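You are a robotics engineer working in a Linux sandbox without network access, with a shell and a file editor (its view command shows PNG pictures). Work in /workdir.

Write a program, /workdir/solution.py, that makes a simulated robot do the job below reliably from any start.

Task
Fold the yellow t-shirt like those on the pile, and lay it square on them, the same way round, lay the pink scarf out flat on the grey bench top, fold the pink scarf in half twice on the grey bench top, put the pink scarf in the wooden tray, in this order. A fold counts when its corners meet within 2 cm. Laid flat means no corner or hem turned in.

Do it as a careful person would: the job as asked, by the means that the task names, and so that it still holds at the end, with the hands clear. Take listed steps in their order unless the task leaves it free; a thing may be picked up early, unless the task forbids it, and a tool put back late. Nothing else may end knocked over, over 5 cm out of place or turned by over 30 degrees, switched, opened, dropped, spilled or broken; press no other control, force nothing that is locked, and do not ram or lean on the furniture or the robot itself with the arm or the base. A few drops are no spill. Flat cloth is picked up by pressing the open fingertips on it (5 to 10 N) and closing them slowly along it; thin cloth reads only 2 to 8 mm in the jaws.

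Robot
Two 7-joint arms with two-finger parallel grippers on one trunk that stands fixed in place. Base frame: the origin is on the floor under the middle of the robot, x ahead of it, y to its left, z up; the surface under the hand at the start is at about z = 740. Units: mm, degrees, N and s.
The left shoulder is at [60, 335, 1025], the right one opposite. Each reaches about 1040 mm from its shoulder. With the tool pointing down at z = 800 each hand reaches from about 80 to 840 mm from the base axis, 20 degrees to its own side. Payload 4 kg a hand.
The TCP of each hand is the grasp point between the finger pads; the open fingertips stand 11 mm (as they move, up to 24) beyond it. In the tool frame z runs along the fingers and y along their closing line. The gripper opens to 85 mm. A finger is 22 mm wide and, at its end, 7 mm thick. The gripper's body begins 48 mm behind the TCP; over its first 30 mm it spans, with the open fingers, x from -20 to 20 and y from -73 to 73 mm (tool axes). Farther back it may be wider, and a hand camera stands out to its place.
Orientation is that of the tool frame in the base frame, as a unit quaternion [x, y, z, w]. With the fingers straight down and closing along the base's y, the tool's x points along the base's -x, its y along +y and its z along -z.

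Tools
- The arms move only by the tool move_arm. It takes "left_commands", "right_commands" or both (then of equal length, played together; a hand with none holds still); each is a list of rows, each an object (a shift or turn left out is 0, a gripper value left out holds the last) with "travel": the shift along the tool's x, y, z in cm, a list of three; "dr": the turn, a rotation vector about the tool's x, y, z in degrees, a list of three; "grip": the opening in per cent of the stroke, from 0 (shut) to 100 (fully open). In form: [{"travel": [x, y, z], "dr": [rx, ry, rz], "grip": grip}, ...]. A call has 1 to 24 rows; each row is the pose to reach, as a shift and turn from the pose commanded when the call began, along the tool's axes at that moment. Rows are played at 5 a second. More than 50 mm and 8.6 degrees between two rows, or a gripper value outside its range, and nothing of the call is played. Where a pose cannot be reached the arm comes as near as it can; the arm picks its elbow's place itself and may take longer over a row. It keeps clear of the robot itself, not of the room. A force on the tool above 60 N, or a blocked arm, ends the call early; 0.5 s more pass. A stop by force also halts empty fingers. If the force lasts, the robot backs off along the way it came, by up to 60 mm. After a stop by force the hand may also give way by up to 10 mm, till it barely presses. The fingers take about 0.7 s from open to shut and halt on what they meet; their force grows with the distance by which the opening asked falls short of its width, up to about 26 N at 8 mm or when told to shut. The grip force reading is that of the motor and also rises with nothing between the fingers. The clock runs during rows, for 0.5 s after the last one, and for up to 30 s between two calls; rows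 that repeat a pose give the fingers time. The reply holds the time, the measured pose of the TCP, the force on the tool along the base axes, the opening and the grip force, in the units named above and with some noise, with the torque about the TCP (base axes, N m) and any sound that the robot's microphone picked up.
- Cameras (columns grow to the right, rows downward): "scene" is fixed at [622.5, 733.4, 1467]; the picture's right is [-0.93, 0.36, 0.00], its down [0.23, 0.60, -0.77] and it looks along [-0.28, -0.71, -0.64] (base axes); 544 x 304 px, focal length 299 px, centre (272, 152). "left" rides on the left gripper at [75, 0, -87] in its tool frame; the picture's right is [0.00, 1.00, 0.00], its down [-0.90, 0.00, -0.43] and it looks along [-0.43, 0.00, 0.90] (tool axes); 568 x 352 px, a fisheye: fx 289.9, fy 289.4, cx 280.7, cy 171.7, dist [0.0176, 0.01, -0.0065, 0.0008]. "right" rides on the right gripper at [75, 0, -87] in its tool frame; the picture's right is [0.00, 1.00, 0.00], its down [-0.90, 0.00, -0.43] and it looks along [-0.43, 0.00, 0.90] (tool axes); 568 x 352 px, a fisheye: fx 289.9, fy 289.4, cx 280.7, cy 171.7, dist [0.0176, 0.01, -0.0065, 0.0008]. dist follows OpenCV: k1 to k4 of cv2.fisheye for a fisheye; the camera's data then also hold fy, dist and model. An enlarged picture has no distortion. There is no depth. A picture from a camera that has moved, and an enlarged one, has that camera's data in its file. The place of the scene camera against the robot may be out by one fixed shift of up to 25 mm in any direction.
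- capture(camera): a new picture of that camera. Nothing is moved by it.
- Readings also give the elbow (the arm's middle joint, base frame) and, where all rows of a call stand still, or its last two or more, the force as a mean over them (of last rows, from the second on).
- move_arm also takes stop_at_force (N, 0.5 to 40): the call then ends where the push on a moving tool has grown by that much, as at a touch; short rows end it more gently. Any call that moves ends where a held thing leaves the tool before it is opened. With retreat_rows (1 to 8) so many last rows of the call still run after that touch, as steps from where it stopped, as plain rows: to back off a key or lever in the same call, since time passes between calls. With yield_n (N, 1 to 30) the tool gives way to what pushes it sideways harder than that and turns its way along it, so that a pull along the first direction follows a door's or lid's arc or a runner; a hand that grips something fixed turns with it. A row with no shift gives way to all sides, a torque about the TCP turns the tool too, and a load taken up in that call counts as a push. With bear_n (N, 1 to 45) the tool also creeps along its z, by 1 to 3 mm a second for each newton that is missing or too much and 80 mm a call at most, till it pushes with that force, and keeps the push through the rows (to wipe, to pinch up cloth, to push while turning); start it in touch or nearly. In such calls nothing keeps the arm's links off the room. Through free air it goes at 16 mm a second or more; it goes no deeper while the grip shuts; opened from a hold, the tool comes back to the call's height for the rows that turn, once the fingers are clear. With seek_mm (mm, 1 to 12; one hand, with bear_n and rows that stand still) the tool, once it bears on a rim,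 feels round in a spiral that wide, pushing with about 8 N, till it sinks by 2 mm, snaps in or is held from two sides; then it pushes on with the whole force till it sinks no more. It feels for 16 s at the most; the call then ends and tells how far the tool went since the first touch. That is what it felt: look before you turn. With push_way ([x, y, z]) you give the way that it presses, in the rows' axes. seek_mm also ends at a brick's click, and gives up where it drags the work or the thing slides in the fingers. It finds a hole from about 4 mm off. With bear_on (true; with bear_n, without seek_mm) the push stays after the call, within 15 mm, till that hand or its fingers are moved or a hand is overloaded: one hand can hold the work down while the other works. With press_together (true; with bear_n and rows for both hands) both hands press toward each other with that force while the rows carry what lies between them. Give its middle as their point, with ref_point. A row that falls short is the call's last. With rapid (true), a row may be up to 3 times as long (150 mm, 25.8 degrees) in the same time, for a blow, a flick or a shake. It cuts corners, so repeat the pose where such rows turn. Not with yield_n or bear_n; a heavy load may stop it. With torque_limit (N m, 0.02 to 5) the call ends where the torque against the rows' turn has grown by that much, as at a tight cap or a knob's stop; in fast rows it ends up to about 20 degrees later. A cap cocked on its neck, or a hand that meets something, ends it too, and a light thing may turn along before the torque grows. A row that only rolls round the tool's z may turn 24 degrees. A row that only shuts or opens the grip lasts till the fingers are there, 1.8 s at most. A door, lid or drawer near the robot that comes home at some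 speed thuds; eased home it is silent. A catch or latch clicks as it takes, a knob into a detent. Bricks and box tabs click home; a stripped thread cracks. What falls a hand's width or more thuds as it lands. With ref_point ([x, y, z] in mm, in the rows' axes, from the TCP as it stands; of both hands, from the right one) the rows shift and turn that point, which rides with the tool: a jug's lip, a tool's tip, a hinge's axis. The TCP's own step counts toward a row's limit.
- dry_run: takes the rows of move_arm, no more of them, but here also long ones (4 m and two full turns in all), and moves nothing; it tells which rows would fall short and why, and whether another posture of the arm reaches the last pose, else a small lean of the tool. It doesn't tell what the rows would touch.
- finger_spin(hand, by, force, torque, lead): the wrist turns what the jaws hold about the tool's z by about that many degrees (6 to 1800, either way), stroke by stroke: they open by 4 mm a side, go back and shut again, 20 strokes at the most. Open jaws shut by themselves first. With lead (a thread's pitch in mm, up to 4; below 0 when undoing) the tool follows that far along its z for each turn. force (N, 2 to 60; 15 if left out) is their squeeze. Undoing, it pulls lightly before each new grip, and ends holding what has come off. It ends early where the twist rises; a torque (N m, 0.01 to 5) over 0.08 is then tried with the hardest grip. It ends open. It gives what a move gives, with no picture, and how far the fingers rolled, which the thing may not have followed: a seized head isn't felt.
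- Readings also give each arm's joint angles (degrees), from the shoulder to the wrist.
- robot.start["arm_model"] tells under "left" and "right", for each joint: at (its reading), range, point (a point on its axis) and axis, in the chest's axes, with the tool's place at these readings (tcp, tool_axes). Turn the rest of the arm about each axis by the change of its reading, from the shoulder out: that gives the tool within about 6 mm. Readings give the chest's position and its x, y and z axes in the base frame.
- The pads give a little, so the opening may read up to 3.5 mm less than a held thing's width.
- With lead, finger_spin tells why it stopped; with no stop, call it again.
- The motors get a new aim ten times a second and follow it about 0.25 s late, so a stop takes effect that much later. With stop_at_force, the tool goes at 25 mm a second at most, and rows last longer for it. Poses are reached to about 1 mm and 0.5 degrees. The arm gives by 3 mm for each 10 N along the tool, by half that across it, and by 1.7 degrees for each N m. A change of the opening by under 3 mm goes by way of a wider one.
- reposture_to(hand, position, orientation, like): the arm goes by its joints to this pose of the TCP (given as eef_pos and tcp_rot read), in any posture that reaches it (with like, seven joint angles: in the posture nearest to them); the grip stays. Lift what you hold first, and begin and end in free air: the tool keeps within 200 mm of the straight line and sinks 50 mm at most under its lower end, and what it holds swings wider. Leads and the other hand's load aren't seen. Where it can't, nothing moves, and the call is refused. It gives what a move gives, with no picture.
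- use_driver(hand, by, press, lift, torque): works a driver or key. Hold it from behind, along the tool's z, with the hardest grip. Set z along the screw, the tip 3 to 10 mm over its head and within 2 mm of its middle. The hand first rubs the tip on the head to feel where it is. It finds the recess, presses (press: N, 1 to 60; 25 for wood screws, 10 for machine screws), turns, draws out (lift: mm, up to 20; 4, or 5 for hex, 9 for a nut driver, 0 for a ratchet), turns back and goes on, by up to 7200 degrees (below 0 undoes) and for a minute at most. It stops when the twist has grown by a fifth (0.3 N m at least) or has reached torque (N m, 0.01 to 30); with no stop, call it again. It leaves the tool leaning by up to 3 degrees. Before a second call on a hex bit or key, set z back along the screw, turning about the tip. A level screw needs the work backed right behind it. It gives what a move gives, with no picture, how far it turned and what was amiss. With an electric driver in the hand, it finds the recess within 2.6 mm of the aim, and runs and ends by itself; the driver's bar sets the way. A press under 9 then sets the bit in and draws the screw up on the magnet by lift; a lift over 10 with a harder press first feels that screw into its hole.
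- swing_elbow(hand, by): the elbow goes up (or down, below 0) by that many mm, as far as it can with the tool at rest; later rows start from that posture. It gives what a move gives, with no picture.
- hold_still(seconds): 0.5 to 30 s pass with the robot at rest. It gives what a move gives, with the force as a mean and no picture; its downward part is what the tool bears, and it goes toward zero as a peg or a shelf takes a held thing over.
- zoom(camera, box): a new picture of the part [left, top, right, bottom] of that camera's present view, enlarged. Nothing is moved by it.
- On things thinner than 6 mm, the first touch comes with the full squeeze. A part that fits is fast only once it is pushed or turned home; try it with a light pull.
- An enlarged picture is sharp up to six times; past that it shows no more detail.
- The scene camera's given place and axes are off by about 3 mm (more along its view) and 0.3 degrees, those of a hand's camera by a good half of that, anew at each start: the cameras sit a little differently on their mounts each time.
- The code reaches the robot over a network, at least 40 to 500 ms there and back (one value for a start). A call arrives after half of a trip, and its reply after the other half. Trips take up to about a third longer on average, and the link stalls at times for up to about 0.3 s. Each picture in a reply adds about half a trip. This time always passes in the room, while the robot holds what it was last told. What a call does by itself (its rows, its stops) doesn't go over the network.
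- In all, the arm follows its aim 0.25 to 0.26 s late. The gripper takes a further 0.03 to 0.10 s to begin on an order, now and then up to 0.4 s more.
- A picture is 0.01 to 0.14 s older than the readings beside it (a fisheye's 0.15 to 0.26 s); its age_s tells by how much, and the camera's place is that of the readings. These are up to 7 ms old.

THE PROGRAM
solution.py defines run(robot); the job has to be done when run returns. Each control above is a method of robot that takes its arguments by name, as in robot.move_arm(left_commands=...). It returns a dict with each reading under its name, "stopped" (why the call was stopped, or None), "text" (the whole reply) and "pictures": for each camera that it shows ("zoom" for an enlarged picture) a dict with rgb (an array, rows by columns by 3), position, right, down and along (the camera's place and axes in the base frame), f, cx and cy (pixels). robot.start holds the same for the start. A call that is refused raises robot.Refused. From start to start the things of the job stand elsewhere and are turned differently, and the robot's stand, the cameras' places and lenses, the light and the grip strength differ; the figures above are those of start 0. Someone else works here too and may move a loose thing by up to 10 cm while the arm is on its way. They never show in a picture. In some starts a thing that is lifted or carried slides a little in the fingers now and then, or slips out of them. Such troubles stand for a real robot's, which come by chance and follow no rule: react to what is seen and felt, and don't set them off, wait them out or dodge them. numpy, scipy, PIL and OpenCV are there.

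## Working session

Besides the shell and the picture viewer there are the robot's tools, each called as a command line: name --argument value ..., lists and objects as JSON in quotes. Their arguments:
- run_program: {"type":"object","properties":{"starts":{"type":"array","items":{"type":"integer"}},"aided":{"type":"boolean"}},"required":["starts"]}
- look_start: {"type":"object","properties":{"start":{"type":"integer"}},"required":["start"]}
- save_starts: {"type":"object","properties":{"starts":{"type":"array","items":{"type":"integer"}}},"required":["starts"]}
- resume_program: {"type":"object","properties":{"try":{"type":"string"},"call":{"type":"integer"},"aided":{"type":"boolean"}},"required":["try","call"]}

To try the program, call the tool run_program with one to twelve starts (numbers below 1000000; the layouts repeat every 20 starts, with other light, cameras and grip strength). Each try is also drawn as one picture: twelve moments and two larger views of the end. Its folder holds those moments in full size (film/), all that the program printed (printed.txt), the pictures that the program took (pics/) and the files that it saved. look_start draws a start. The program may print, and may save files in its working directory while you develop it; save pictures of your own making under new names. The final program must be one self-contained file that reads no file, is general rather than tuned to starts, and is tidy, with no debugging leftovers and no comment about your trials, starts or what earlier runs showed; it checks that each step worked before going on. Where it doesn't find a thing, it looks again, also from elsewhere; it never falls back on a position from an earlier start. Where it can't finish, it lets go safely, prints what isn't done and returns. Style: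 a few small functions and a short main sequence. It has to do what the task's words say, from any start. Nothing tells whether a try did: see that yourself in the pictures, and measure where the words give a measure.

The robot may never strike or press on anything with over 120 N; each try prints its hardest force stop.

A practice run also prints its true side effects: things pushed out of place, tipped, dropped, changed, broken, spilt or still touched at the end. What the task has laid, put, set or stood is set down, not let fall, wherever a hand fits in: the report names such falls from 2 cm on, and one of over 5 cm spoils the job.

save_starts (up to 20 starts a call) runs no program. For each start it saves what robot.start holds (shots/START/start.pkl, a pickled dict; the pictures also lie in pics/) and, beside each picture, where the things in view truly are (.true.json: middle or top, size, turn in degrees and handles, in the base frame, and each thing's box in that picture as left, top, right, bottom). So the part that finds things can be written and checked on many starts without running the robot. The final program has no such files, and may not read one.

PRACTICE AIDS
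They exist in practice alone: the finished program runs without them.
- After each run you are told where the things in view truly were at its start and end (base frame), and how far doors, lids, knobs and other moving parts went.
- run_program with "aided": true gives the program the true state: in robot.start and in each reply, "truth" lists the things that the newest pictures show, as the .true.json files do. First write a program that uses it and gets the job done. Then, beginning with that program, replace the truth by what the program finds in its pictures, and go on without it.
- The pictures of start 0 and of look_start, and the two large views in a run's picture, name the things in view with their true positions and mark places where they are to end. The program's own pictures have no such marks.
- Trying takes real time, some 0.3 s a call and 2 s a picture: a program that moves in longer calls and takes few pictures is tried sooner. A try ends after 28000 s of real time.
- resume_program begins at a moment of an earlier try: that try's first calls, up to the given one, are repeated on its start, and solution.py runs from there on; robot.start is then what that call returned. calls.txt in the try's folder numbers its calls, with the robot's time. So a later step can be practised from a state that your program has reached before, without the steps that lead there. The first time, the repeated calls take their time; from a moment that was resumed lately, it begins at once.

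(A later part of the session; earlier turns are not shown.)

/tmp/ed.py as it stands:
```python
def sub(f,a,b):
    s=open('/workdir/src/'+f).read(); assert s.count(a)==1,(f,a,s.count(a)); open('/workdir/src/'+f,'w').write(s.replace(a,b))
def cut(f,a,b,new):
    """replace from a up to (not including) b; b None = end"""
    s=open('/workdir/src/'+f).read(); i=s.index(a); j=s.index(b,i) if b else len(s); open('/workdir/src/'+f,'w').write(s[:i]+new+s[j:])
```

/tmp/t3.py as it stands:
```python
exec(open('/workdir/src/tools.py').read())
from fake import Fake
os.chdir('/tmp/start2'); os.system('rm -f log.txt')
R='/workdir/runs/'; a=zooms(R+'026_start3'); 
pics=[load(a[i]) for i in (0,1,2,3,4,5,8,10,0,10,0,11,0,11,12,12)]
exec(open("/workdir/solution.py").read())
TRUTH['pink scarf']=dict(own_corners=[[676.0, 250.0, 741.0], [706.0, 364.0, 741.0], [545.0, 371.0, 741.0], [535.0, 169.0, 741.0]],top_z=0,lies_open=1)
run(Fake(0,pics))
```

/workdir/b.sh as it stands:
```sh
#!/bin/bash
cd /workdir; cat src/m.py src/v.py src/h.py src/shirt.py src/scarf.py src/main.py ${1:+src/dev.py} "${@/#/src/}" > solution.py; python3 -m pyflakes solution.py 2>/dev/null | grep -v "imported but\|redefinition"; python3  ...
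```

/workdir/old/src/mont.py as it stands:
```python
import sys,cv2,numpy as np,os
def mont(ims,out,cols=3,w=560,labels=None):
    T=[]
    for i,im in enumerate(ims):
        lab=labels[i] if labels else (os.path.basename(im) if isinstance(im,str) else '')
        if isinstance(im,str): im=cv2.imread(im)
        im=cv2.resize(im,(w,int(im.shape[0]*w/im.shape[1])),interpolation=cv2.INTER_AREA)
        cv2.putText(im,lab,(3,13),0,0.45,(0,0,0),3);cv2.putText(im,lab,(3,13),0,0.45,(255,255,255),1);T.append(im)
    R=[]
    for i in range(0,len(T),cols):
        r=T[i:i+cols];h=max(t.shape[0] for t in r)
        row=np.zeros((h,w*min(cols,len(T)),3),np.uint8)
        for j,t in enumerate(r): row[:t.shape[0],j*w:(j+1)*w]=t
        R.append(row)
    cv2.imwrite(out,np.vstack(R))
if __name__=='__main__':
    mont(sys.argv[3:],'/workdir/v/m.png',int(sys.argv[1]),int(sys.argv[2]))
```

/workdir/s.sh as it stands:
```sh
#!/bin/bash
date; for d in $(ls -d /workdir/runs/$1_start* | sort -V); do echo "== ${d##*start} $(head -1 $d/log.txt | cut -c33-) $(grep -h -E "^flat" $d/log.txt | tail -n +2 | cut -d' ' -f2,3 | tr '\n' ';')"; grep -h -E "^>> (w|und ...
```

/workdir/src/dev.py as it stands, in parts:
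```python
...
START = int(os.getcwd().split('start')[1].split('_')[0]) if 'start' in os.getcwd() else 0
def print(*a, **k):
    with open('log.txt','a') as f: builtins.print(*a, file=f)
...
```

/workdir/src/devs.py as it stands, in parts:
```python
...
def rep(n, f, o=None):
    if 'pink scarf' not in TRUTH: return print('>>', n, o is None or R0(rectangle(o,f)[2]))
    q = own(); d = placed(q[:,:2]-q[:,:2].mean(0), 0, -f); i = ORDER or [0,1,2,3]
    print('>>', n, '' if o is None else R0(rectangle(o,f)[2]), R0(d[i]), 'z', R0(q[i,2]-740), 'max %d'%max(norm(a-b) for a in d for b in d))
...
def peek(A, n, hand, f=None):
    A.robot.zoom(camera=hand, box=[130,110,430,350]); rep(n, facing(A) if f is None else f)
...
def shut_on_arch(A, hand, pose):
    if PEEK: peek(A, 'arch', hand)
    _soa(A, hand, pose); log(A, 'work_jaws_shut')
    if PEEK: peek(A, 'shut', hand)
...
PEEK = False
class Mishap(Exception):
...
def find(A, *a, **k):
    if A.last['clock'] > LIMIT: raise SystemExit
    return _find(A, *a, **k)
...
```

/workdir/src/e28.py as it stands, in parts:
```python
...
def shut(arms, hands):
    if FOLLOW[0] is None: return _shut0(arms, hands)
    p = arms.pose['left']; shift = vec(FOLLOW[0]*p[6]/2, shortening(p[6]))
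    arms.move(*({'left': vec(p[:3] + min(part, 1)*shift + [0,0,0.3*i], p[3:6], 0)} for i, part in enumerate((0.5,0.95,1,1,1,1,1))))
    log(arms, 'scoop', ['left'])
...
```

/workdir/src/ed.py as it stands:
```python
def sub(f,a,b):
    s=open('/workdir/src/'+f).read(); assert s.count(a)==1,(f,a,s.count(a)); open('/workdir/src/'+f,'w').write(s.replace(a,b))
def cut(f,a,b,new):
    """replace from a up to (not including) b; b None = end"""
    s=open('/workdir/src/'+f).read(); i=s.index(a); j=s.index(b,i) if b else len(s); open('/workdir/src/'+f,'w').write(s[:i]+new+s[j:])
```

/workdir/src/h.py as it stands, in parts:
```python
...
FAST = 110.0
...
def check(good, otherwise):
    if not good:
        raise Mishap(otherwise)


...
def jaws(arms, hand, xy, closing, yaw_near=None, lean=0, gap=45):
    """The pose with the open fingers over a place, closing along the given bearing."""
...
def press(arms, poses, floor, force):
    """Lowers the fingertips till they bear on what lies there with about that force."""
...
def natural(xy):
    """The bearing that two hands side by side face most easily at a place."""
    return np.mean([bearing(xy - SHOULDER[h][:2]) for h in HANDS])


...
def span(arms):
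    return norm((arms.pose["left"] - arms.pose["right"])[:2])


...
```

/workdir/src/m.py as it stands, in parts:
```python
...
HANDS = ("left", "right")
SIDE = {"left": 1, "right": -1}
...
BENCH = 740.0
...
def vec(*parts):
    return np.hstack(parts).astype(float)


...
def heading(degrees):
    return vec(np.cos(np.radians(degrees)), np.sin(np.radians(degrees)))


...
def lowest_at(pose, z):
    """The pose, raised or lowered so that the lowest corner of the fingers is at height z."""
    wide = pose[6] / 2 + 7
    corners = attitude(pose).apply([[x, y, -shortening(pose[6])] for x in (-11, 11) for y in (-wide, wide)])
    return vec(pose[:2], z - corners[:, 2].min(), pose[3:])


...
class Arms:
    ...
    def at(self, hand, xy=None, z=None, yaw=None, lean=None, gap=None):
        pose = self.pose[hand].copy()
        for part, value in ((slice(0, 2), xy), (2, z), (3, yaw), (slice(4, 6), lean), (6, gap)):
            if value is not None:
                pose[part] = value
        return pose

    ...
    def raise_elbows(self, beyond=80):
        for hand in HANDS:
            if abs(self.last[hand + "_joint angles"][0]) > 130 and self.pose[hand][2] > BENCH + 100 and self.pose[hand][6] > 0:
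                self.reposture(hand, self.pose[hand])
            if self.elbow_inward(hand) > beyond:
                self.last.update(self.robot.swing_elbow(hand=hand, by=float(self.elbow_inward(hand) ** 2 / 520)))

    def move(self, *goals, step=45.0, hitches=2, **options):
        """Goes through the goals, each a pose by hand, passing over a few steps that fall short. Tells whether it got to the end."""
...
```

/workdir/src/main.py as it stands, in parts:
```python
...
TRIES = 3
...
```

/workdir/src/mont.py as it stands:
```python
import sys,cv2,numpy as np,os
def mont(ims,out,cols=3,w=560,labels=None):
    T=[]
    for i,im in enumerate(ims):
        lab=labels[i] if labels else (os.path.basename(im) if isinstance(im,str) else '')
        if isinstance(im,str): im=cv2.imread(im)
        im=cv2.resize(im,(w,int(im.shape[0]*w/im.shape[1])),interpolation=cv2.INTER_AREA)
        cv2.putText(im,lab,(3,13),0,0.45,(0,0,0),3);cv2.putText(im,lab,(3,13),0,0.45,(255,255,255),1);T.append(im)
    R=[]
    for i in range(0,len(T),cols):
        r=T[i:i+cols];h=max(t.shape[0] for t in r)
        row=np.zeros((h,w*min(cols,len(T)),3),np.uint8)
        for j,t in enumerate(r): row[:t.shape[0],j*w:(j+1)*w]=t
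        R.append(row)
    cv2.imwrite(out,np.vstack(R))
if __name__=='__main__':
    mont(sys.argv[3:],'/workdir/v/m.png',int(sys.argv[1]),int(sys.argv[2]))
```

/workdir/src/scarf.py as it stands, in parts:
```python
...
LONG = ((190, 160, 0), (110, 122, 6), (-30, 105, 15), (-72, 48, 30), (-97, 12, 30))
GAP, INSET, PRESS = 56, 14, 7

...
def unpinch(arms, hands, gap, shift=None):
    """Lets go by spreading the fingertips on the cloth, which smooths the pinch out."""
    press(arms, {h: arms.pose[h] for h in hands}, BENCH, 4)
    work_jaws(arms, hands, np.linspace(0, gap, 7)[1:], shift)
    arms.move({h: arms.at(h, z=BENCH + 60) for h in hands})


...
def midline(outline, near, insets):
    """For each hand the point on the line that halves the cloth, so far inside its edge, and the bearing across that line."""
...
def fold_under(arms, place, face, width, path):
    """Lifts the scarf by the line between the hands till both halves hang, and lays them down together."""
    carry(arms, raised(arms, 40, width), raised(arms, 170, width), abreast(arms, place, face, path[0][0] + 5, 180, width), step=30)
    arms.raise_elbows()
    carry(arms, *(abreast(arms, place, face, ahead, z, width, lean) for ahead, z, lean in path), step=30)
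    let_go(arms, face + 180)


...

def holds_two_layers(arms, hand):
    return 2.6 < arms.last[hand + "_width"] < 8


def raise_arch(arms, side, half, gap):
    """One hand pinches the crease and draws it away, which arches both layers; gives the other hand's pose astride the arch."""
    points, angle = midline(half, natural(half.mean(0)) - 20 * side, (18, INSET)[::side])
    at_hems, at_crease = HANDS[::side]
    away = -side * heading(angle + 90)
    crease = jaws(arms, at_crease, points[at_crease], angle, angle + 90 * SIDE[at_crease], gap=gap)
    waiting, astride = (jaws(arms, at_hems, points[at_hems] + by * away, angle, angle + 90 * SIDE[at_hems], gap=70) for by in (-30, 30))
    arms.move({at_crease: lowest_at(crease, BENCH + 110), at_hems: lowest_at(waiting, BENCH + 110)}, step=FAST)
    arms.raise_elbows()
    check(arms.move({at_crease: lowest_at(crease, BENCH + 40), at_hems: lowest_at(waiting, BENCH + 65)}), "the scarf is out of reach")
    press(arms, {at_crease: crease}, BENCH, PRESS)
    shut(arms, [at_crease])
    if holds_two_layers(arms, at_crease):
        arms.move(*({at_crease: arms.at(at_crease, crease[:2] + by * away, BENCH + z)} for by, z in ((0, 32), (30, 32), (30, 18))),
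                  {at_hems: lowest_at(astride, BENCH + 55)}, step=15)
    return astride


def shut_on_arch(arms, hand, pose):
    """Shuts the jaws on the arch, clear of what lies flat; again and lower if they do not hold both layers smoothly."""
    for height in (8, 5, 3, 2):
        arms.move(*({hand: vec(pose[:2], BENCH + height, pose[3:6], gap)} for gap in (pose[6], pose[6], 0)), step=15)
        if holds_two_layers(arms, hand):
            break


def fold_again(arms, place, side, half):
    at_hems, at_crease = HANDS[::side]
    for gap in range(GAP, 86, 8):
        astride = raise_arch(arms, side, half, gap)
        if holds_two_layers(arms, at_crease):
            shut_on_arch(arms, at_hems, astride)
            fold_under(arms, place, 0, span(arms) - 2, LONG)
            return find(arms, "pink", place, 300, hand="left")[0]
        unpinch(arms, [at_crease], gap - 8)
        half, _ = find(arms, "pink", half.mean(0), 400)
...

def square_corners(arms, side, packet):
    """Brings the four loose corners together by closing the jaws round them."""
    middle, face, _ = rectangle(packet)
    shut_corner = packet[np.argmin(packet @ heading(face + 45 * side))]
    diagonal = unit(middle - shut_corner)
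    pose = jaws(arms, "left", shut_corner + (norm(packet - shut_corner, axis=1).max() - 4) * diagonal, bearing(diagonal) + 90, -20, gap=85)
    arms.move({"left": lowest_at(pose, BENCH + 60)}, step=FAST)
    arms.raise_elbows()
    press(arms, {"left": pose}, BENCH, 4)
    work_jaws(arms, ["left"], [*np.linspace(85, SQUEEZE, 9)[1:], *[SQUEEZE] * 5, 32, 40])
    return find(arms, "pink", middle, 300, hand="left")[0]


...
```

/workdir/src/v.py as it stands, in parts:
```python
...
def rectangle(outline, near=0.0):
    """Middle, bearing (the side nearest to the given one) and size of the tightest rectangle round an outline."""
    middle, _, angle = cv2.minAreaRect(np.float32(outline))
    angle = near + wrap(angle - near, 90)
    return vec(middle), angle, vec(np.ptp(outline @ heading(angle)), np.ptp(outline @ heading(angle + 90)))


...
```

```bash
cd /workdir; F=runs/034_start122/film; python3 src/mont.py 3 520 $F/09_118s.png $F/10_131s.png $F/11_143s.png; grep -l "would meet" runs/02[89]_*/log.txt runs/03*/log.txt | tr '\n' ' '; grep -h "would meet" runs/02[89]_*/log.txt runs/03*/log.txt | grep -o "would meet [a-z ]*" | sort | uniq -c
```

```text
runs/028_start26/log.txt runs/029_start40/log.txt runs/029_start43/log.txt runs/029_start45/log.txt runs/029_start46/log.txt runs/029_start49/log.txt runs/029_start56/log.txt runs/030_start61/log.txt runs/030_start64/log.txt runs/030_start65/log.txt runs/030_start66/log.txt runs/030_start67/log.txt runs/030_start68/log.txt runs/030_start69/log.txt runs/030_start70/log.txt runs/034_start122/log.txt      91 would meet the other arm
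```

View /workdir/v/m.png

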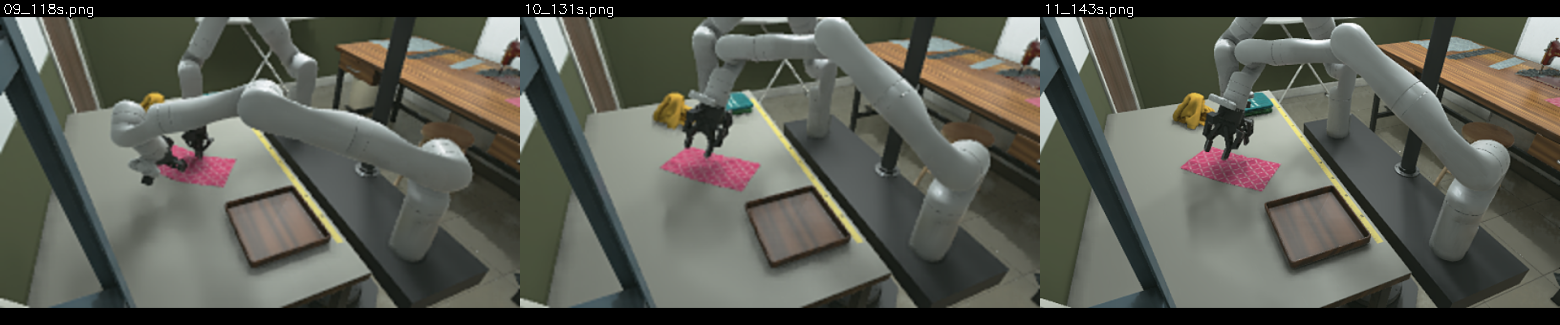

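```bash
cd /workdir; python3 - <<'E'
exec(open('src/ed.py').read())
cut('scarf.py','def holds_two_layers','def square_corners','''def holds_two_layers(arms, hand):
    return 2.3 < arms.last[hand + "_width"] < 6.5


def pinch_both_layers(arms, side, half):
    """One hand pinches the crease and draws it away, which arches both layers; the other hand shuts on that arch."""
    points, angle = midline(half, natural(half.mean(0)) - 20 * side, (18, INSET)[::side])
    at_hems, at_crease = HANDS[::side]
    away = -side * heading(angle + 90)
    crease = jaws(arms, at_crease, points[at_crease], angle, angle + 90 * SIDE[at_crease], gap=GAP)
    waiting, astride = (jaws(arms, at_hems, points[at_hems] + by * away, angle, angle + 90 * SIDE[at_hems], gap=70) for by in (-30, 30))
    arms.move({at_crease: lowest_at(crease, BENCH + 110)}, {at_hems: lowest_at(waiting, BENCH + 110)}, step=FAST)
    arms.raise_elbows()
    check(arms.move({at_crease: lowest_at(crease, BENCH + 40), at_hems: lowest_at(waiting, BENCH + 65)}), "the scarf is out of reach")
    press(arms, {at_crease: crease}, BENCH, PRESS)
    shut(arms, [at_crease])
    if holds_two_layers(arms, at_crease):
        arms.move(*({at_crease: arms.at(at_crease, crease[:2] + by * away, BENCH + z)} for by, z in ((0, 32), (30, 32), (30, 18))),
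                  {at_hems: lowest_at(astride, BENCH + 55)}, step=15)
        shut_on_arch(arms, at_hems, astride)


def shut_on_arch(arms, hand, pose):
    arms.move(*({hand: vec(pose[:2], BENCH + 8, pose[3:6], gap)} for gap in (pose[6], pose[6], 0)), step=15)


def fold_again(arms, place, side, half):
    for _ in range(5):
        pinch_both_layers(arms, side, half)
        if all(holds_two_layers(arms, h) for h in HANDS):
            fold_under(arms, place, 0, span(arms) - 2, LONG)
            return find(arms, "pink", place, 300, hand="left")[0]
        closed = [h for h in HANDS if arms.pose[h][6] == 0]
        unpinch(arms, closed, 82 if len(closed) == 2 else 56)
        half, _ = find(arms, "pink", half.mean(0), 400, hand=closed[::side][-1])
    raise Mishap("the two layers of the scarf cannot be pinched up together")


''')
sub('scarf.py','GAP, INSET, PRESS = 56, 14, 7','GAP, INSET, PRESS = 48, 11, 7')
sub('devs.py',"    if PEEK: peek(A, 'arch', hand)","    peek(A, 'arch', hand)")
E
cat >> src/devs.py <<'E'
FORCE = [0]
_h2 = holds_two_layers
def holds_two_layers(A, h):
    print('>> w', h, A.last[h+'_width']); return _h2(A, h) and FORCE[0] != sum(A.pose[k][6]==0 for k in HANDS)
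_pbl = pinch_both_layers
def pinch_both_layers(A, s, half):
    if len(FORCE) > 1: FORCE[0] = 0; rep('again', rectangle(half, natural(half.mean(0))+70*s)[1], half); print('>> undo')
    FORCE.append(0); return _pbl(A, s, half)
E
cat > src/e30.py <<'E'
K = START % 12
def shirt_to_pile(*a): pass
INSET, PRESS = ((12,7),(7,7),(10,13))[K%3]; FORCE[0] = 2*(K>=9)
VARIANT = (INSET, PRESS, FORCE[0]); TRIES = 1
E
./b.sh devs.py e30.py; sed -i 's/(0,1,2,3,4,5,8,10/(0,1,2,3,4,5,5,8,10/' /tmp/t3.py; timeout 300 python3 /tmp/t3.py; grep ">>\|MIS" /tmp/start2/log.txt | cut -c1-60
```

```text
>> fold1 [172,340] [[-144,3],[-144,3],[-144,3],[-144,3]] z [
>> w right 3.0
>> arch  [[2,-144],[2,-144],[2,-144],[2,-144]] z [1,1,1,1] m
>> w left 3.0
>> w right 3.0
>> fold2 [198,173] [[-81,-120],[-81,-120],[-81,-120],[-81,-1
>> square [175,171] [[-81,-120],[-81,-120],[-81,-120],[-81,-
>> tray [226,263] [[120,-81],[120,-81],[120,-81],[120,-81]] 
MISHAP the scarf is not inside the tray
```

run_program --starts '[132,133,134,135,136,137,138,139,164,141,142,143]' --aided true

```text
start 132: the program ran to its end; ended at 214 s after 97 calls; force stops 0; side effects: none; picture: runs/035_start132/film.png
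truly, at the start (base frame, mm): yellow t-shirt middle [621.0, -576.0, 774.0], its own corners (two of the hem, then the upper outer ends) [[559.0, -574.0, 742.0], [615.0, -575.0, 741.0], [656.0, -672.0, 741.0], [567.0, -494.0, 741.0]], the middle of its top edge [706.0, -592.0, 745.0], 20% lying open; pink scarf middle [643.0, 284.0, 757.0], its own corners [[676.0, 250.0, 741.0], [706.0, 363.0, 741.0], [545.0, 371.0, 741.0], [535.0, 169.0, 741.0]], 37% lying open; grey bench top top [598.0, -160.0, 740.0], turned 90.0 degrees; wooden tray top [363.0, 240.0, 746.0], turned -90.0 degrees; wooden tray middle [363.0, 240.0, 754.0], turned -90.0 degrees; folded teal t-shirt middle [373.0, -515.0, 771.0], turned -80.0 degrees; folded green t-shirt middle [384.0, -503.0, 750.0], turned -83.0 degrees
truly, at the end (base frame, mm): yellow t-shirt middle [621.0, -576.0, 774.0], its own corners (two of the hem, then the upper outer ends) [[559.0, -574.0, 742.0], [615.0, -575.0, 741.0], [656.0, -672.0, 741.0], [567.0, -494.0, 741.0]], the middle of its top edge [706.0, -592.0, 745.0], 20% lying open; pink scarf middle [370.0, 253.0, 749.0], its own corners [[439.0, 164.0, 749.0], [438.0, 161.0, 751.0], [435.0, 172.0, 756.0], [444.0, 169.0, 747.0]], 26% lying open; grey bench top top [598.0, -160.0, 740.0], turned 90.0 degrees; wooden tray top [363.0, 240.0, 746.0], turned -90.0 degrees; wooden tray middle [363.0, 240.0, 754.0], turned -90.0 degrees; folded teal t-shirt middle [373.0, -515.0, 771.0], turned -80.0 degrees

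start 133: the program ran to its end; ended at 208 s after 93 calls; force stops 0; side effects: none; picture: runs/035_start133/film.png
truly, at the start (base frame, mm): yellow t-shirt middle [622.0, -576.0, 774.0], its own corners (two of the hem, then the upper outer ends) [[559.0, -574.0, 742.0], [615.0, -574.0, 741.0], [656.0, -672.0, 741.0], [568.0, -494.0, 741.0]], the middle of its top edge [706.0, -592.0, 745.0], 20% lying open; pink scarf middle [643.0, 284.0, 757.0], its own corners [[676.0, 250.0, 741.0], [706.0, 364.0, 741.0], [545.0, 371.0, 741.0], [535.0, 169.0, 741.0]], 37% lying open; grey bench top top [598.0, -160.0, 740.0], turned 90.0 degrees; wooden tray top [363.0, 240.0, 746.0], turned -90.0 degrees; wooden tray middle [363.0, 240.0, 754.0], turned -90.0 degrees
truly, at the end (base frame, mm): yellow t-shirt middle [622.0, -576.0, 774.0], its own corners (two of the hem, then the upper outer ends) [[559.0, -574.0, 742.0], [615.0, -574.0, 741.0], [656.0, -672.0, 741.0], [568.0, -494.0, 741.0]], the middle of its top edge [706.0, -592.0, 745.0], 20% lying open; pink scarf middle [361.0, 244.0, 749.0], its own corners [[430.0, 151.0, 750.0], [425.0, 149.0, 752.0], [420.0, 166.0, 753.0], [434.0, 157.0, 747.0]], 26% lying open; grey bench top top [598.0, -160.0, 740.0], turned 90.0 degrees; wooden tray top [363.0, 240.0, 746.0], turned -90.0 degrees; wooden tray middle [363.0, 240.0, 754.0], turned -90.0 degrees

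start 134: the program ran to its end; ended at 243 s after 107 calls; force stops 0; side effects: none; picture: runs/035_start134/film.png
truly, at the start (base frame, mm): yellow t-shirt middle [621.0, -576.0, 774.0], its own corners (two of the hem, then the upper outer ends) [[559.0, -574.0, 742.0], [615.0, -575.0, 741.0], [656.0, -672.0, 741.0], [567.0, -494.0, 741.0]], the middle of its top edge [706.0, -592.0, 745.0], 20% lying open; pink scarf middle [643.0, 284.0, 757.0], its own corners [[676.0, 250.0, 741.0], [706.0, 363.0, 741.0], [545.0, 371.0, 741.0], [535.0, 169.0, 741.0]], 37% lying open; grey bench top top [598.0, -160.0, 740.0], turned 90.0 degrees; wooden tray top [363.0, 240.0, 746.0], turned -90.0 degrees; wooden tray middle [363.0, 240.0, 754.0], turned -90.0 degrees
truly, at the end (base frame, mm): yellow t-shirt middle [621.0, -576.0, 774.0], its own corners (two of the hem, then the upper outer ends) [[559.0, -574.0, 742.0], [615.0, -575.0, 741.0], [656.0, -672.0, 741.0], [567.0, -494.0, 741.0]], the middle of its top edge [706.0, -592.0, 745.0], 20% lying open; pink scarf middle [357.0, 242.0, 749.0], its own corners [[403.0, 140.0, 747.0], [406.0, 147.0, 749.0], [429.0, 151.0, 747.0], [412.0, 142.0, 747.0]], 27% lying open; grey bench top top [598.0, -160.0, 740.0], turned 90.0 degrees; wooden tray top [363.0, 240.0, 746.0], turned -90.0 degrees; folded teal t-shirt middle [351.0, -603.0, 771.0], turned -81.0 degrees; wooden tray middle [363.0, 240.0, 754.0], turned -90.0 degrees; folded green t-shirt middle [362.0, -592.0, 750.0], turned -84.0 degrees

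start 135: the program ran to its end; ended at 216 s after 95 calls; force stops 0; side effects: none; picture: runs/035_start135/film.png
truly, at the start (base frame, mm): yellow t-shirt middle [622.0, -576.0, 774.0], its own corners (two of the hem, then the upper outer ends) [[559.0, -574.0, 742.0], [615.0, -574.0, 741.0], [656.0, -672.0, 741.0], [568.0, -494.0, 741.0]], the middle of its top edge [706.0, -592.0, 745.0], 20% lying open; pink scarf middle [643.0, 284.0, 757.0], its own corners [[676.0, 250.0, 741.0], [706.0, 364.0, 741.0], [545.0, 371.0, 741.0], [535.0, 169.0, 741.0]], 37% lying open; grey bench top top [598.0, -160.0, 740.0], turned 90.0 degrees; wooden tray top [363.0, 240.0, 746.0], turned -90.0 degrees; wooden tray middle [363.0, 240.0, 754.0], turned -90.0 degrees
truly, at the end (base frame, mm): yellow t-shirt middle [622.0, -576.0, 774.0], its own corners (two of the hem, then the upper outer ends) [[559.0, -574.0, 742.0], [615.0, -574.0, 741.0], [656.0, -672.0, 741.0], [568.0, -494.0, 741.0]], the middle of its top edge [706.0, -592.0, 745.0], 20% lying open; pink scarf middle [360.0, 238.0, 748.0], its own corners [[420.0, 145.0, 748.0], [421.0, 144.0, 750.0], [421.0, 145.0, 758.0], [425.0, 148.0, 747.0]], 26% lying open; grey bench top top [598.0, -160.0, 740.0], turned 90.0 degrees; wooden tray top [363.0, 240.0, 746.0], turned -90.0 degrees; wooden tray middle [363.0, 240.0, 754.0], turned -90.0 degrees

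start 136: the program ran to its end; ended at 218 s after 97 calls; force stops 0; side effects: none; picture: runs/035_start136/film.png
truly, at the start (base frame, mm): yellow t-shirt middle [621.0, -476.0, 774.0], its own corners (two of the hem, then the upper outer ends) [[559.0, -474.0, 742.0], [615.0, -475.0, 741.0], [656.0, -572.0, 741.0], [567.0, -394.0, 741.0]], the middle of its top edge [706.0, -492.0, 745.0], 20% lying open; pink scarf middle [643.0, 384.0, 757.0], its own corners [[676.0, 350.0, 741.0], [706.0, 463.0, 741.0], [545.0, 471.0, 741.0], [535.0, 269.0, 741.0]], 37% lying open; grey bench top top [598.0, -60.0, 740.0], turned 90.0 degrees; wooden tray top [361.0, 345.0, 746.0], turned -87.0 degrees; wooden tray middle [361.0, 345.0, 754.0], turned -87.0 degrees; folded teal t-shirt middle [371.0, -437.0, 771.0], turned -101.0 degrees; folded green t-shirt middle [381.0, -438.0, 750.0], turned -104.0 degrees
truly, at the end (base frame, mm): yellow t-shirt middle [621.0, -476.0, 774.0], its own corners (two of the hem, then the upper outer ends) [[559.0, -474.0, 742.0], [615.0, -475.0, 741.0], [656.0, -572.0, 741.0], [567.0, -394.0, 741.0]], the middle of its top edge [706.0, -492.0, 745.0], 20% lying open; pink scarf middle [358.0, 347.0, 749.0], its own corners [[425.0, 257.0, 747.0], [425.0, 254.0, 749.0], [426.0, 257.0, 756.0], [429.0, 263.0, 747.0]], 26% lying open; grey bench top top [598.0, -60.0, 740.0], turned 90.0 degrees; wooden tray top [361.0, 345.0, 746.0], turned -87.0 degrees; wooden tray middle [361.0, 345.0, 754.0], turned -87.0 degrees; folded teal t-shirt middle [371.0, -437.0, 771.0], turned -101.0 degrees

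start 137: the program ran to its end; ended at 284 s after 138 calls; force stops 0; side effects: none; picture: runs/035_start137/film.png
truly, at the start (base frame, mm): yellow t-shirt middle [621.0, -576.0, 774.0], its own corners (two of the hem, then the upper outer ends) [[559.0, -574.0, 742.0], [615.0, -575.0, 741.0], [656.0, -672.0, 741.0], [567.0, -494.0, 741.0]], the middle of its top edge [706.0, -592.0, 745.0], 20% lying open; pink scarf middle [643.0, 284.0, 757.0], its own corners [[676.0, 250.0, 741.0], [706.0, 363.0, 741.0], [545.0, 371.0, 741.0], [535.0, 169.0, 741.0]], 37% lying open; grey bench top top [598.0, -160.0, 740.0], turned 90.0 degrees; wooden tray top [363.0, 240.0, 746.0], turned -90.0 degrees; wooden tray middle [363.0, 240.0, 754.0], turned -90.0 degrees; folded teal t-shirt middle [369.0, -534.0, 771.0], turned -101.0 degrees; folded green t-shirt middle [379.0, -536.0, 750.0], turned -103.0 degrees
truly, at the end (base frame, mm): yellow t-shirt middle [621.0, -576.0, 774.0], its own corners (two of the hem, then the upper outer ends) [[559.0, -574.0, 742.0], [615.0, -575.0, 741.0], [656.0, -672.0, 741.0], [567.0, -494.0, 741.0]], the middle of its top edge [706.0, -592.0, 745.0], 20% lying open; pink scarf middle [358.0, 243.0, 750.0], its own corners [[423.0, 148.0, 747.0], [430.0, 172.0, 750.0], [411.0, 141.0, 754.0], [415.0, 142.0, 748.0]], 26% lying open; grey bench top top [598.0, -160.0, 740.0], turned 90.0 degrees; wooden tray top [363.0, 240.0, 746.0], turned -90.0 degrees; wooden tray middle [363.0, 240.0, 754.0], turned -90.0 degrees

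start 138: the program ran to its end; ended at 220 s after 95 calls; force stops 0; side effects: none; picture: runs/035_start138/film.png
truly, at the start (base frame, mm): yellow t-shirt middle [622.0, -576.0, 774.0], its own corners (two of the hem, then the upper outer ends) [[559.0, -574.0, 742.0], [615.0, -574.0, 741.0], [656.0, -672.0, 741.0], [568.0, -494.0, 741.0]], the middle of its top edge [706.0, -592.0, 745.0], 20% lying open; pink scarf middle [643.0, 284.0, 757.0], its own corners [[676.0, 250.0, 741.0], [706.0, 364.0, 741.0], [545.0, 371.0, 741.0], [535.0, 169.0, 741.0]], 37% lying open; grey bench top top [598.0, -160.0, 740.0], turned 90.0 degrees; wooden tray top [363.0, 240.0, 746.0], turned -90.0 degrees; wooden tray middle [363.0, 240.0, 754.0], turned -90.0 degrees
truly, at the end (base frame, mm): yellow t-shirt middle [622.0, -576.0, 774.0], its own corners (two of the hem, then the upper outer ends) [[559.0, -574.0, 742.0], [615.0, -574.0, 741.0], [656.0, -672.0, 741.0], [568.0, -494.0, 741.0]], the middle of its top edge [706.0, -592.0, 745.0], 20% lying open; pink scarf middle [359.0, 244.0, 748.0], its own corners [[422.0, 150.0, 750.0], [421.0, 147.0, 750.0], [415.0, 155.0, 755.0], [427.0, 154.0, 747.0]], 26% lying open; grey bench top top [598.0, -160.0, 740.0], turned 90.0 degrees; wooden tray top [363.0, 240.0, 746.0], turned -90.0 degrees; wooden tray middle [363.0, 240.0, 754.0], turned -90.0 degrees

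start 139: the program ran to its end; ended at 217 s after 95 calls; force stops 0; side effects: none; picture: runs/035_start139/film.png
truly, at the start (base frame, mm): yellow t-shirt middle [622.0, -476.0, 774.0], its own corners (two of the hem, then the upper outer ends) [[559.0, -474.0, 742.0], [615.0, -474.0, 741.0], [656.0, -572.0, 741.0], [567.0, -394.0, 741.0]], the middle of its top edge [706.0, -492.0, 745.0], 20% lying open; pink scarf middle [643.0, 384.0, 757.0], its own corners [[676.0, 350.0, 741.0], [706.0, 464.0, 741.0], [545.0, 471.0, 741.0], [535.0, 269.0, 741.0]], 37% lying open; grey bench top top [598.0, -60.0, 740.0], turned 90.0 degrees; wooden tray top [363.0, 339.0, 746.0], turned -92.0 degrees; wooden tray middle [363.0, 339.0, 754.0], turned -92.0 degrees
truly, at the end (base frame, mm): yellow t-shirt middle [622.0, -476.0, 774.0], its own corners (two of the hem, then the upper outer ends) [[559.0, -474.0, 742.0], [615.0, -474.0, 741.0], [656.0, -572.0, 741.0], [567.0, -394.0, 741.0]], the middle of its top edge [706.0, -492.0, 745.0], 20% lying open; pink scarf middle [352.0, 334.0, 749.0], its own corners [[398.0, 228.0, 750.0], [392.0, 227.0, 751.0], [402.0, 253.0, 760.0], [404.0, 235.0, 747.0]], 27% lying open; grey bench top top [598.0, -60.0, 740.0], turned 90.0 degrees; wooden tray top [363.0, 339.0, 746.0], turned -92.0 degrees; wooden tray middle [363.0, 339.0, 754.0], turned -92.0 degrees

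start 164: the program ran to its end; ended at 205 s after 93 calls; force stops 0; side effects: none; picture: runs/035_start164/film.png
truly, at the start (base frame, mm): yellow t-shirt middle [622.0, -576.0, 774.0], its own corners (two of the hem, then the upper outer ends) [[559.0, -574.0, 742.0], [615.0, -574.0, 741.0], [656.0, -672.0, 741.0], [568.0, -494.0, 741.0]], the middle of its top edge [706.0, -592.0, 745.0], 20% lying open; pink scarf middle [643.0, 284.0, 757.0], its own corners [[676.0, 250.0, 741.0], [706.0, 364.0, 741.0], [545.0, 371.0, 741.0], [535.0, 169.0, 741.0]], 37% lying open; grey bench top top [598.0, -160.0, 740.0], turned 90.0 degrees; wooden tray top [363.0, 240.0, 746.0], turned -90.0 degrees; wooden tray middle [363.0, 240.0, 754.0], turned -90.0 degrees
truly, at the end (base frame, mm): yellow t-shirt middle [622.0, -576.0, 774.0], its own corners (two of the hem, then the upper outer ends) [[559.0, -574.0, 742.0], [615.0, -574.0, 741.0], [656.0, -672.0, 741.0], [568.0, -494.0, 741.0]], the middle of its top edge [706.0, -592.0, 745.0], 20% lying open; pink scarf middle [362.0, 245.0, 748.0], its own corners [[429.0, 153.0, 748.0], [426.0, 152.0, 751.0], [420.0, 159.0, 753.0], [432.0, 156.0, 747.0]], 26% lying open; grey bench top top [598.0, -160.0, 740.0], turned 90.0 degrees; wooden tray top [363.0, 240.0, 746.0], turned -90.0 degrees; wooden tray middle [363.0, 240.0, 754.0], turned -90.0 degrees

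start 141: the program ran to its end; ended at 227 s after 107 calls; force stops 0; side effects: none; picture: runs/035_start141/film.png
truly, at the start (base frame, mm): yellow t-shirt middle [621.0, -576.0, 774.0], its own corners (two of the hem, then the upper outer ends) [[559.0, -574.0, 742.0], [615.0, -575.0, 741.0], [656.0, -672.0, 741.0], [567.0, -494.0, 741.0]], the middle of its top edge [706.0, -592.0, 745.0], 20% lying open; pink scarf middle [643.0, 284.0, 757.0], its own corners [[676.0, 250.0, 741.0], [706.0, 363.0, 741.0], [545.0, 371.0, 741.0], [535.0, 169.0, 741.0]], 37% lying open; grey bench top top [598.0, -160.0, 740.0], turned 90.0 degrees; wooden tray top [363.0, 240.0, 746.0], turned -90.0 degrees; wooden tray middle [363.0, 240.0, 754.0], turned -90.0 degrees
truly, at the end (base frame, mm): yellow t-shirt middle [621.0, -576.0, 774.0], its own corners (two of the hem, then the upper outer ends) [[559.0, -574.0, 742.0], [615.0, -575.0, 741.0], [656.0, -672.0, 741.0], [567.0, -494.0, 741.0]], the middle of its top edge [706.0, -592.0, 745.0], 20% lying open; pink scarf middle [356.0, 240.0, 749.0], its own corners [[413.0, 142.0, 748.0], [413.0, 142.0, 749.0], [413.0, 153.0, 755.0], [417.0, 147.0, 747.0]], 26% lying open; grey bench top top [598.0, -160.0, 740.0], turned 90.0 degrees; wooden tray top [363.0, 240.0, 746.0], turned -90.0 degrees; wooden tray middle [363.0, 240.0, 754.0], turned -90.0 degrees

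start 142: the program ran to its end; ended at 244 s after 107 calls; force stops 0; side effects: none; picture: runs/035_start142/film.png
truly, at the start (base frame, mm): yellow t-shirt middle [615.0, -684.0, 774.0], its own corners (two of the hem, then the upper outer ends) [[677.0, -685.0, 742.0], [622.0, -685.0, 741.0], [580.0, -587.0, 741.0], [669.0, -765.0, 741.0]], the middle of its top edge [530.0, -668.0, 745.0], 20% lying open; pink scarf middle [643.0, 184.0, 757.0], its own corners [[676.0, 150.0, 741.0], [706.0, 264.0, 741.0], [545.0, 271.0, 741.0], [535.0, 69.0, 741.0]], 37% lying open; grey bench top top [598.0, -260.0, 740.0], turned 90.0 degrees; wooden tray top [364.0, 122.0, 746.0], turned -90.0 degrees; wooden tray middle [364.0, 122.0, 754.0], turned -90.0 degrees; folded teal t-shirt middle [362.0, -697.0, 771.0], turned -87.0 degrees; folded green t-shirt middle [373.0, -692.0, 750.0], turned -90.0 degrees
truly, at the end (base frame, mm): yellow t-shirt middle [615.0, -684.0, 774.0], its own corners (two of the hem, then the upper outer ends) [[677.0, -685.0, 742.0], [622.0, -685.0, 741.0], [580.0, -587.0, 741.0], [669.0, -765.0, 741.0]], the middle of its top edge [530.0, -668.0, 745.0], 20% lying open; pink scarf middle [500.0, -260.0, 742.0], its own corners [[442.0, -92.0, 741.0], [666.0, -326.0, 741.0], [660.0, -327.0, 745.0], [444.0, -92.0, 744.0]], 49% lying open; grey bench top top [598.0, -260.0, 740.0], turned 90.0 degrees; wooden tray top [364.0, 122.0, 746.0], turned -90.0 degrees; wooden tray middle [364.0, 122.0, 754.0], turned -90.0 degrees; folded teal t-shirt middle [362.0, -697.0, 771.0], turned -87.0 degrees; folded green t-shirt middle [373.0, -692.0, 750.0], turned -90.0 degrees

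start 143: the program ran to its end; ended at 262 s after 108 calls; force stops 0; side effects: none; picture: runs/035_start143/film.png
truly, at the start (base frame, mm): yellow t-shirt middle [622.0, -576.0, 774.0], its own corners (two of the hem, then the upper outer ends) [[559.0, -574.0, 742.0], [615.0, -574.0, 741.0], [656.0, -672.0, 741.0], [568.0, -494.0, 741.0]], the middle of its top edge [706.0, -592.0, 745.0], 20% lying open; pink scarf middle [643.0, 284.0, 757.0], its own corners [[676.0, 250.0, 741.0], [706.0, 364.0, 741.0], [545.0, 371.0, 741.0], [535.0, 169.0, 741.0]], 37% lying open; grey bench top top [598.0, -160.0, 740.0], turned 90.0 degrees; wooden tray top [363.0, 240.0, 746.0], turned -90.0 degrees; wooden tray middle [363.0, 240.0, 754.0], turned -90.0 degrees
truly, at the end (base frame, mm): yellow t-shirt middle [622.0, -576.0, 774.0], its own corners (two of the hem, then the upper outer ends) [[559.0, -574.0, 742.0], [615.0, -574.0, 741.0], [656.0, -672.0, 741.0], [568.0, -494.0, 741.0]], the middle of its top edge [706.0, -592.0, 745.0], 20% lying open; pink scarf middle [363.0, 239.0, 749.0], its own corners [[427.0, 147.0, 752.0], [428.0, 147.0, 755.0], [431.0, 152.0, 754.0], [433.0, 155.0, 747.0]], 26% lying open; grey bench top top [598.0, -160.0, 740.0], turned 90.0 degrees; wooden tray top [363.0, 240.0, 746.0], turned -90.0 degrees; wooden tray middle [363.0, 240.0, 754.0], turned -90.0 degrees
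```

```bash
cd /workdir; ./s.sh 035 "fold1|arch"
```

```text
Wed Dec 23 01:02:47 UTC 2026
== 132  (12, 7, 0) 0.84 [9,5,41,6];0.97 [5,3,1,3];
r4.1 l3.8 r4.1 
>> fold2 [173,172] [[-10,1],[0,-3],[4,1],[4,1]] z [1,3,4,6] max 14
>> square [172,172] [[-8,0],[1,-2],[3,2],[3,1]] z [1,2,4,11] max 11
>> tray [178,174] [[-2,5],[2,0],[6,-1],[-6,-4]] z [7,9,11,16] max 11
off [-16,4] -7
== 133  (7, 7, 0) 0.81 [9,8,49,6];0.97 [4,1,3,2];
r3.0 l3.5 r2.4 
>> fold2 [173,172] [[-10,2],[0,0],[4,-2],[4,-1]] z [1,3,4,8] max 14
>> square [171,171] [[-8,0],[1,0],[3,0],[3,0]] z [1,3,4,6] max 11
>> tray [178,172] [[-1,7],[5,3],[7,-2],[-10,-7]] z [7,10,12,13] max 18
off [-3,-5] -7
== 134  (10, 13, 0) 0.94 [9,7,7,4];
r2.9 l3.0 r2.1 undo r2.6 l11.5 undo r2.4 l3.0 r2.4 
>> again [185,327] [[1,141],[-2,140],[-1,-142],[2,-140]] z [4,1,1,1] max 283
>> again [187,332] [[0,138],[-1,139],[-1,-139],[1,-138]] z [4,1,1,1] max 277
>> fold2 [174,181] [[-16,8],[2,-4],[8,-2],[7,-2]] z [1,1,1,2] max 26
>> square [173,180] [[-14,5],[2,-4],[7,-1],[6,0]] z [1,1,1,2] max 21
>> tray [179,194] [[-6,16],[3,-1],[5,-10],[-2,-6]] z [7,7,7,9] max 28
off [-4,-11] -15
MISHAP the scarf lies in the tray, but its corners no longer meet
== 135  (12, 7, 0) 0.80 [4,7,50,6];0.97 [5,1,5,1];
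r3.3 l3.3 r3.3 
>> fold2 [173,171] [[-12,2],[1,-3],[4,-1],[6,1]] z [1,2,3,4] max 18
>> square [171,170] [[-9,0],[1,-2],[3,1],[4,0]] z [1,1,2,12] max 13
>> tray [174,171] [[-2,3],[0,-2],[2,-1],[0,-1]] z [7,8,10,18] max 5
off [0,-6] -11
== 136  (7, 7, 0) 0.70 [6,10,57,5];0.96 [7,2,4,2];
r3.8 l3.5 r3.8 
>> fold2 [172,171] [[-12,0],[0,0],[6,-2],[5,2]] z [1,1,3,6] max 18
>> square [171,171] [[-9,0],[1,-1],[5,1],[3,0]] z [1,1,2,12] max 14
>> tray [174,170] [[-5,3],[1,-1],[4,-1],[1,0]] z [7,7,9,16] max 9
off [-3,-6] -10
== 137  (10, 13, 0) 0.70 [8,12,53,5];0.86 [6,36,4,3];0.65 [49,7,3,36];0.64 [1,2,62,54];0.95 [1,4,3,7];
r5.2 l3.4 r4.3 
>> fold2 [174,175] [[-10,5],[2,0],[6,-5],[2,-1]] z [1,1,6,5] max 18
>> square [171,172] [[-6,0],[2,0],[4,-1],[0,0]] z [1,1,5,5] max 9
>> tray [186,173] [[3,3],[9,-5],[10,-9],[-21,10]] z [7,8,14,10] max 36
off [-3,-9] -10
== 138  (12, 7, 0) 0.76 [10,4,52,6];0.92 [4,3,1,11];
r3.7 l3.8 r3.7 
>> fold2 [174,173] [[-8,3],[1,0],[3,2],[3,-6]] z [1,3,4,8] max 14
>> square [173,173] [[-6,1],[0,0],[2,2],[3,-2]] z [1,3,4,8] max 9
>> tray [177,174] [[-2,6],[2,1],[4,0],[-4,-6]] z [7,10,10,15] max 12
off [-6,-7] -11
== 139  (7, 7, 0) 0.92 [14,8,6,6];0.94 [8,1,6,11];
r3.4 l3.5 r3.4 
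>> fold2 [173,170] [[-12,3],[4,1],[6,-1],[1,-3]] z [1,1,2,8] max 19
>> square [172,171] [[-7,0],[3,2],[5,0],[-2,-4]] z [1,2,2,14] max 12
>> tray [179,176] [[1,5],[8,-1],[9,-7],[-17,3]] z [7,10,11,20] max 27
off [2,-15] -19
== 141  (12, 7, 2) 0.90 [13,9,4,7];0.92 [6,3,6,9];
r3.4 l3.1 undo r3.8 l3.3 r3.8 
>> again [184,326] [[-2,134],[1,141],[2,-139],[-1,-136]] z [2,1,1,6] max 280
>> fold2 [177,171] [[-7,0],[8,0],[2,2],[-2,-2]] z [1,2,4,9] max 15
>> square [176,171] [[-5,-1],[5,0],[2,3],[-1,-1]] z [1,1,3,9] max 10
>> tray [175,172] [[-1,3],[4,-1],[4,-1],[-7,-1]] z [7,8,9,15] max 11
off [-3,-10] -14
== 142  (7, 7, 2) 0.69 [7,9,52,9];0.96 [3,3,4,6];
r3.5 l4.1 undo r2.0 l70.0 undo r1.8 l69.7 undo 
>> again [179,334] [[0,149],[-2,151],[3,-151],[-1,-149]] z [4,1,1,5] max 302
>> again [173,325] [[1,154],[-1,156],[2,-156],[-3,-154]] z [4,1,1,5] max 311
>> again [177,323] [[1,160],[0,161],[2,-162],[-3,-159]] z [4,1,1,5] max 323
MISHAP the scarf is out of reach
   ! 87 left : row 10 (row 10: the arm would meet the other arm; short by 33.0 mm and 5.0 degrees)
   ! 89 right : row 1
== 143  (10, 13, 2) 0.69 [9,8,55,6];0.96 [5,1,6,2];
r4.1 l3.6 undo r4.7 l3.2 r4.1 
>> again [174,339] [[3,158],[0,161],[-2,-159],[0,-160]] z [1,1,1,12] max 321
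>> fold2 [180,173] [[-12,5],[10,-3],[8,-3],[-6,1]] z [1,4,7,5] max 22
>> square [178,173] [[-8,0],[6,0],[4,0],[-2,0]] z [1,5,8,7] max 14
>> tray [179,173] [[-5,3],[3,-3],[3,-2],[-2,1]] z [7,12,15,14] max 10
off [0,-4] -8
== 164  (10, 13, 0) 0.71 [8,9,49,6];0.96 [5,1,4,3];
r3.4 l3.5 r3.3 
>> fold2 [173,171] [[-8,2],[2,0],[2,2],[4,-4]] z [1,2,3,4] max 13
>> square [172,171] [[-4,0],[-1,0],[0,1],[4,-2]] z [1,2,3,5] max 8
>> tray [174,173] [[-1,5],[2,2],[3,-1],[-4,-7]] z [7,8,11,13] max 12
off [-6,-6] -8
```

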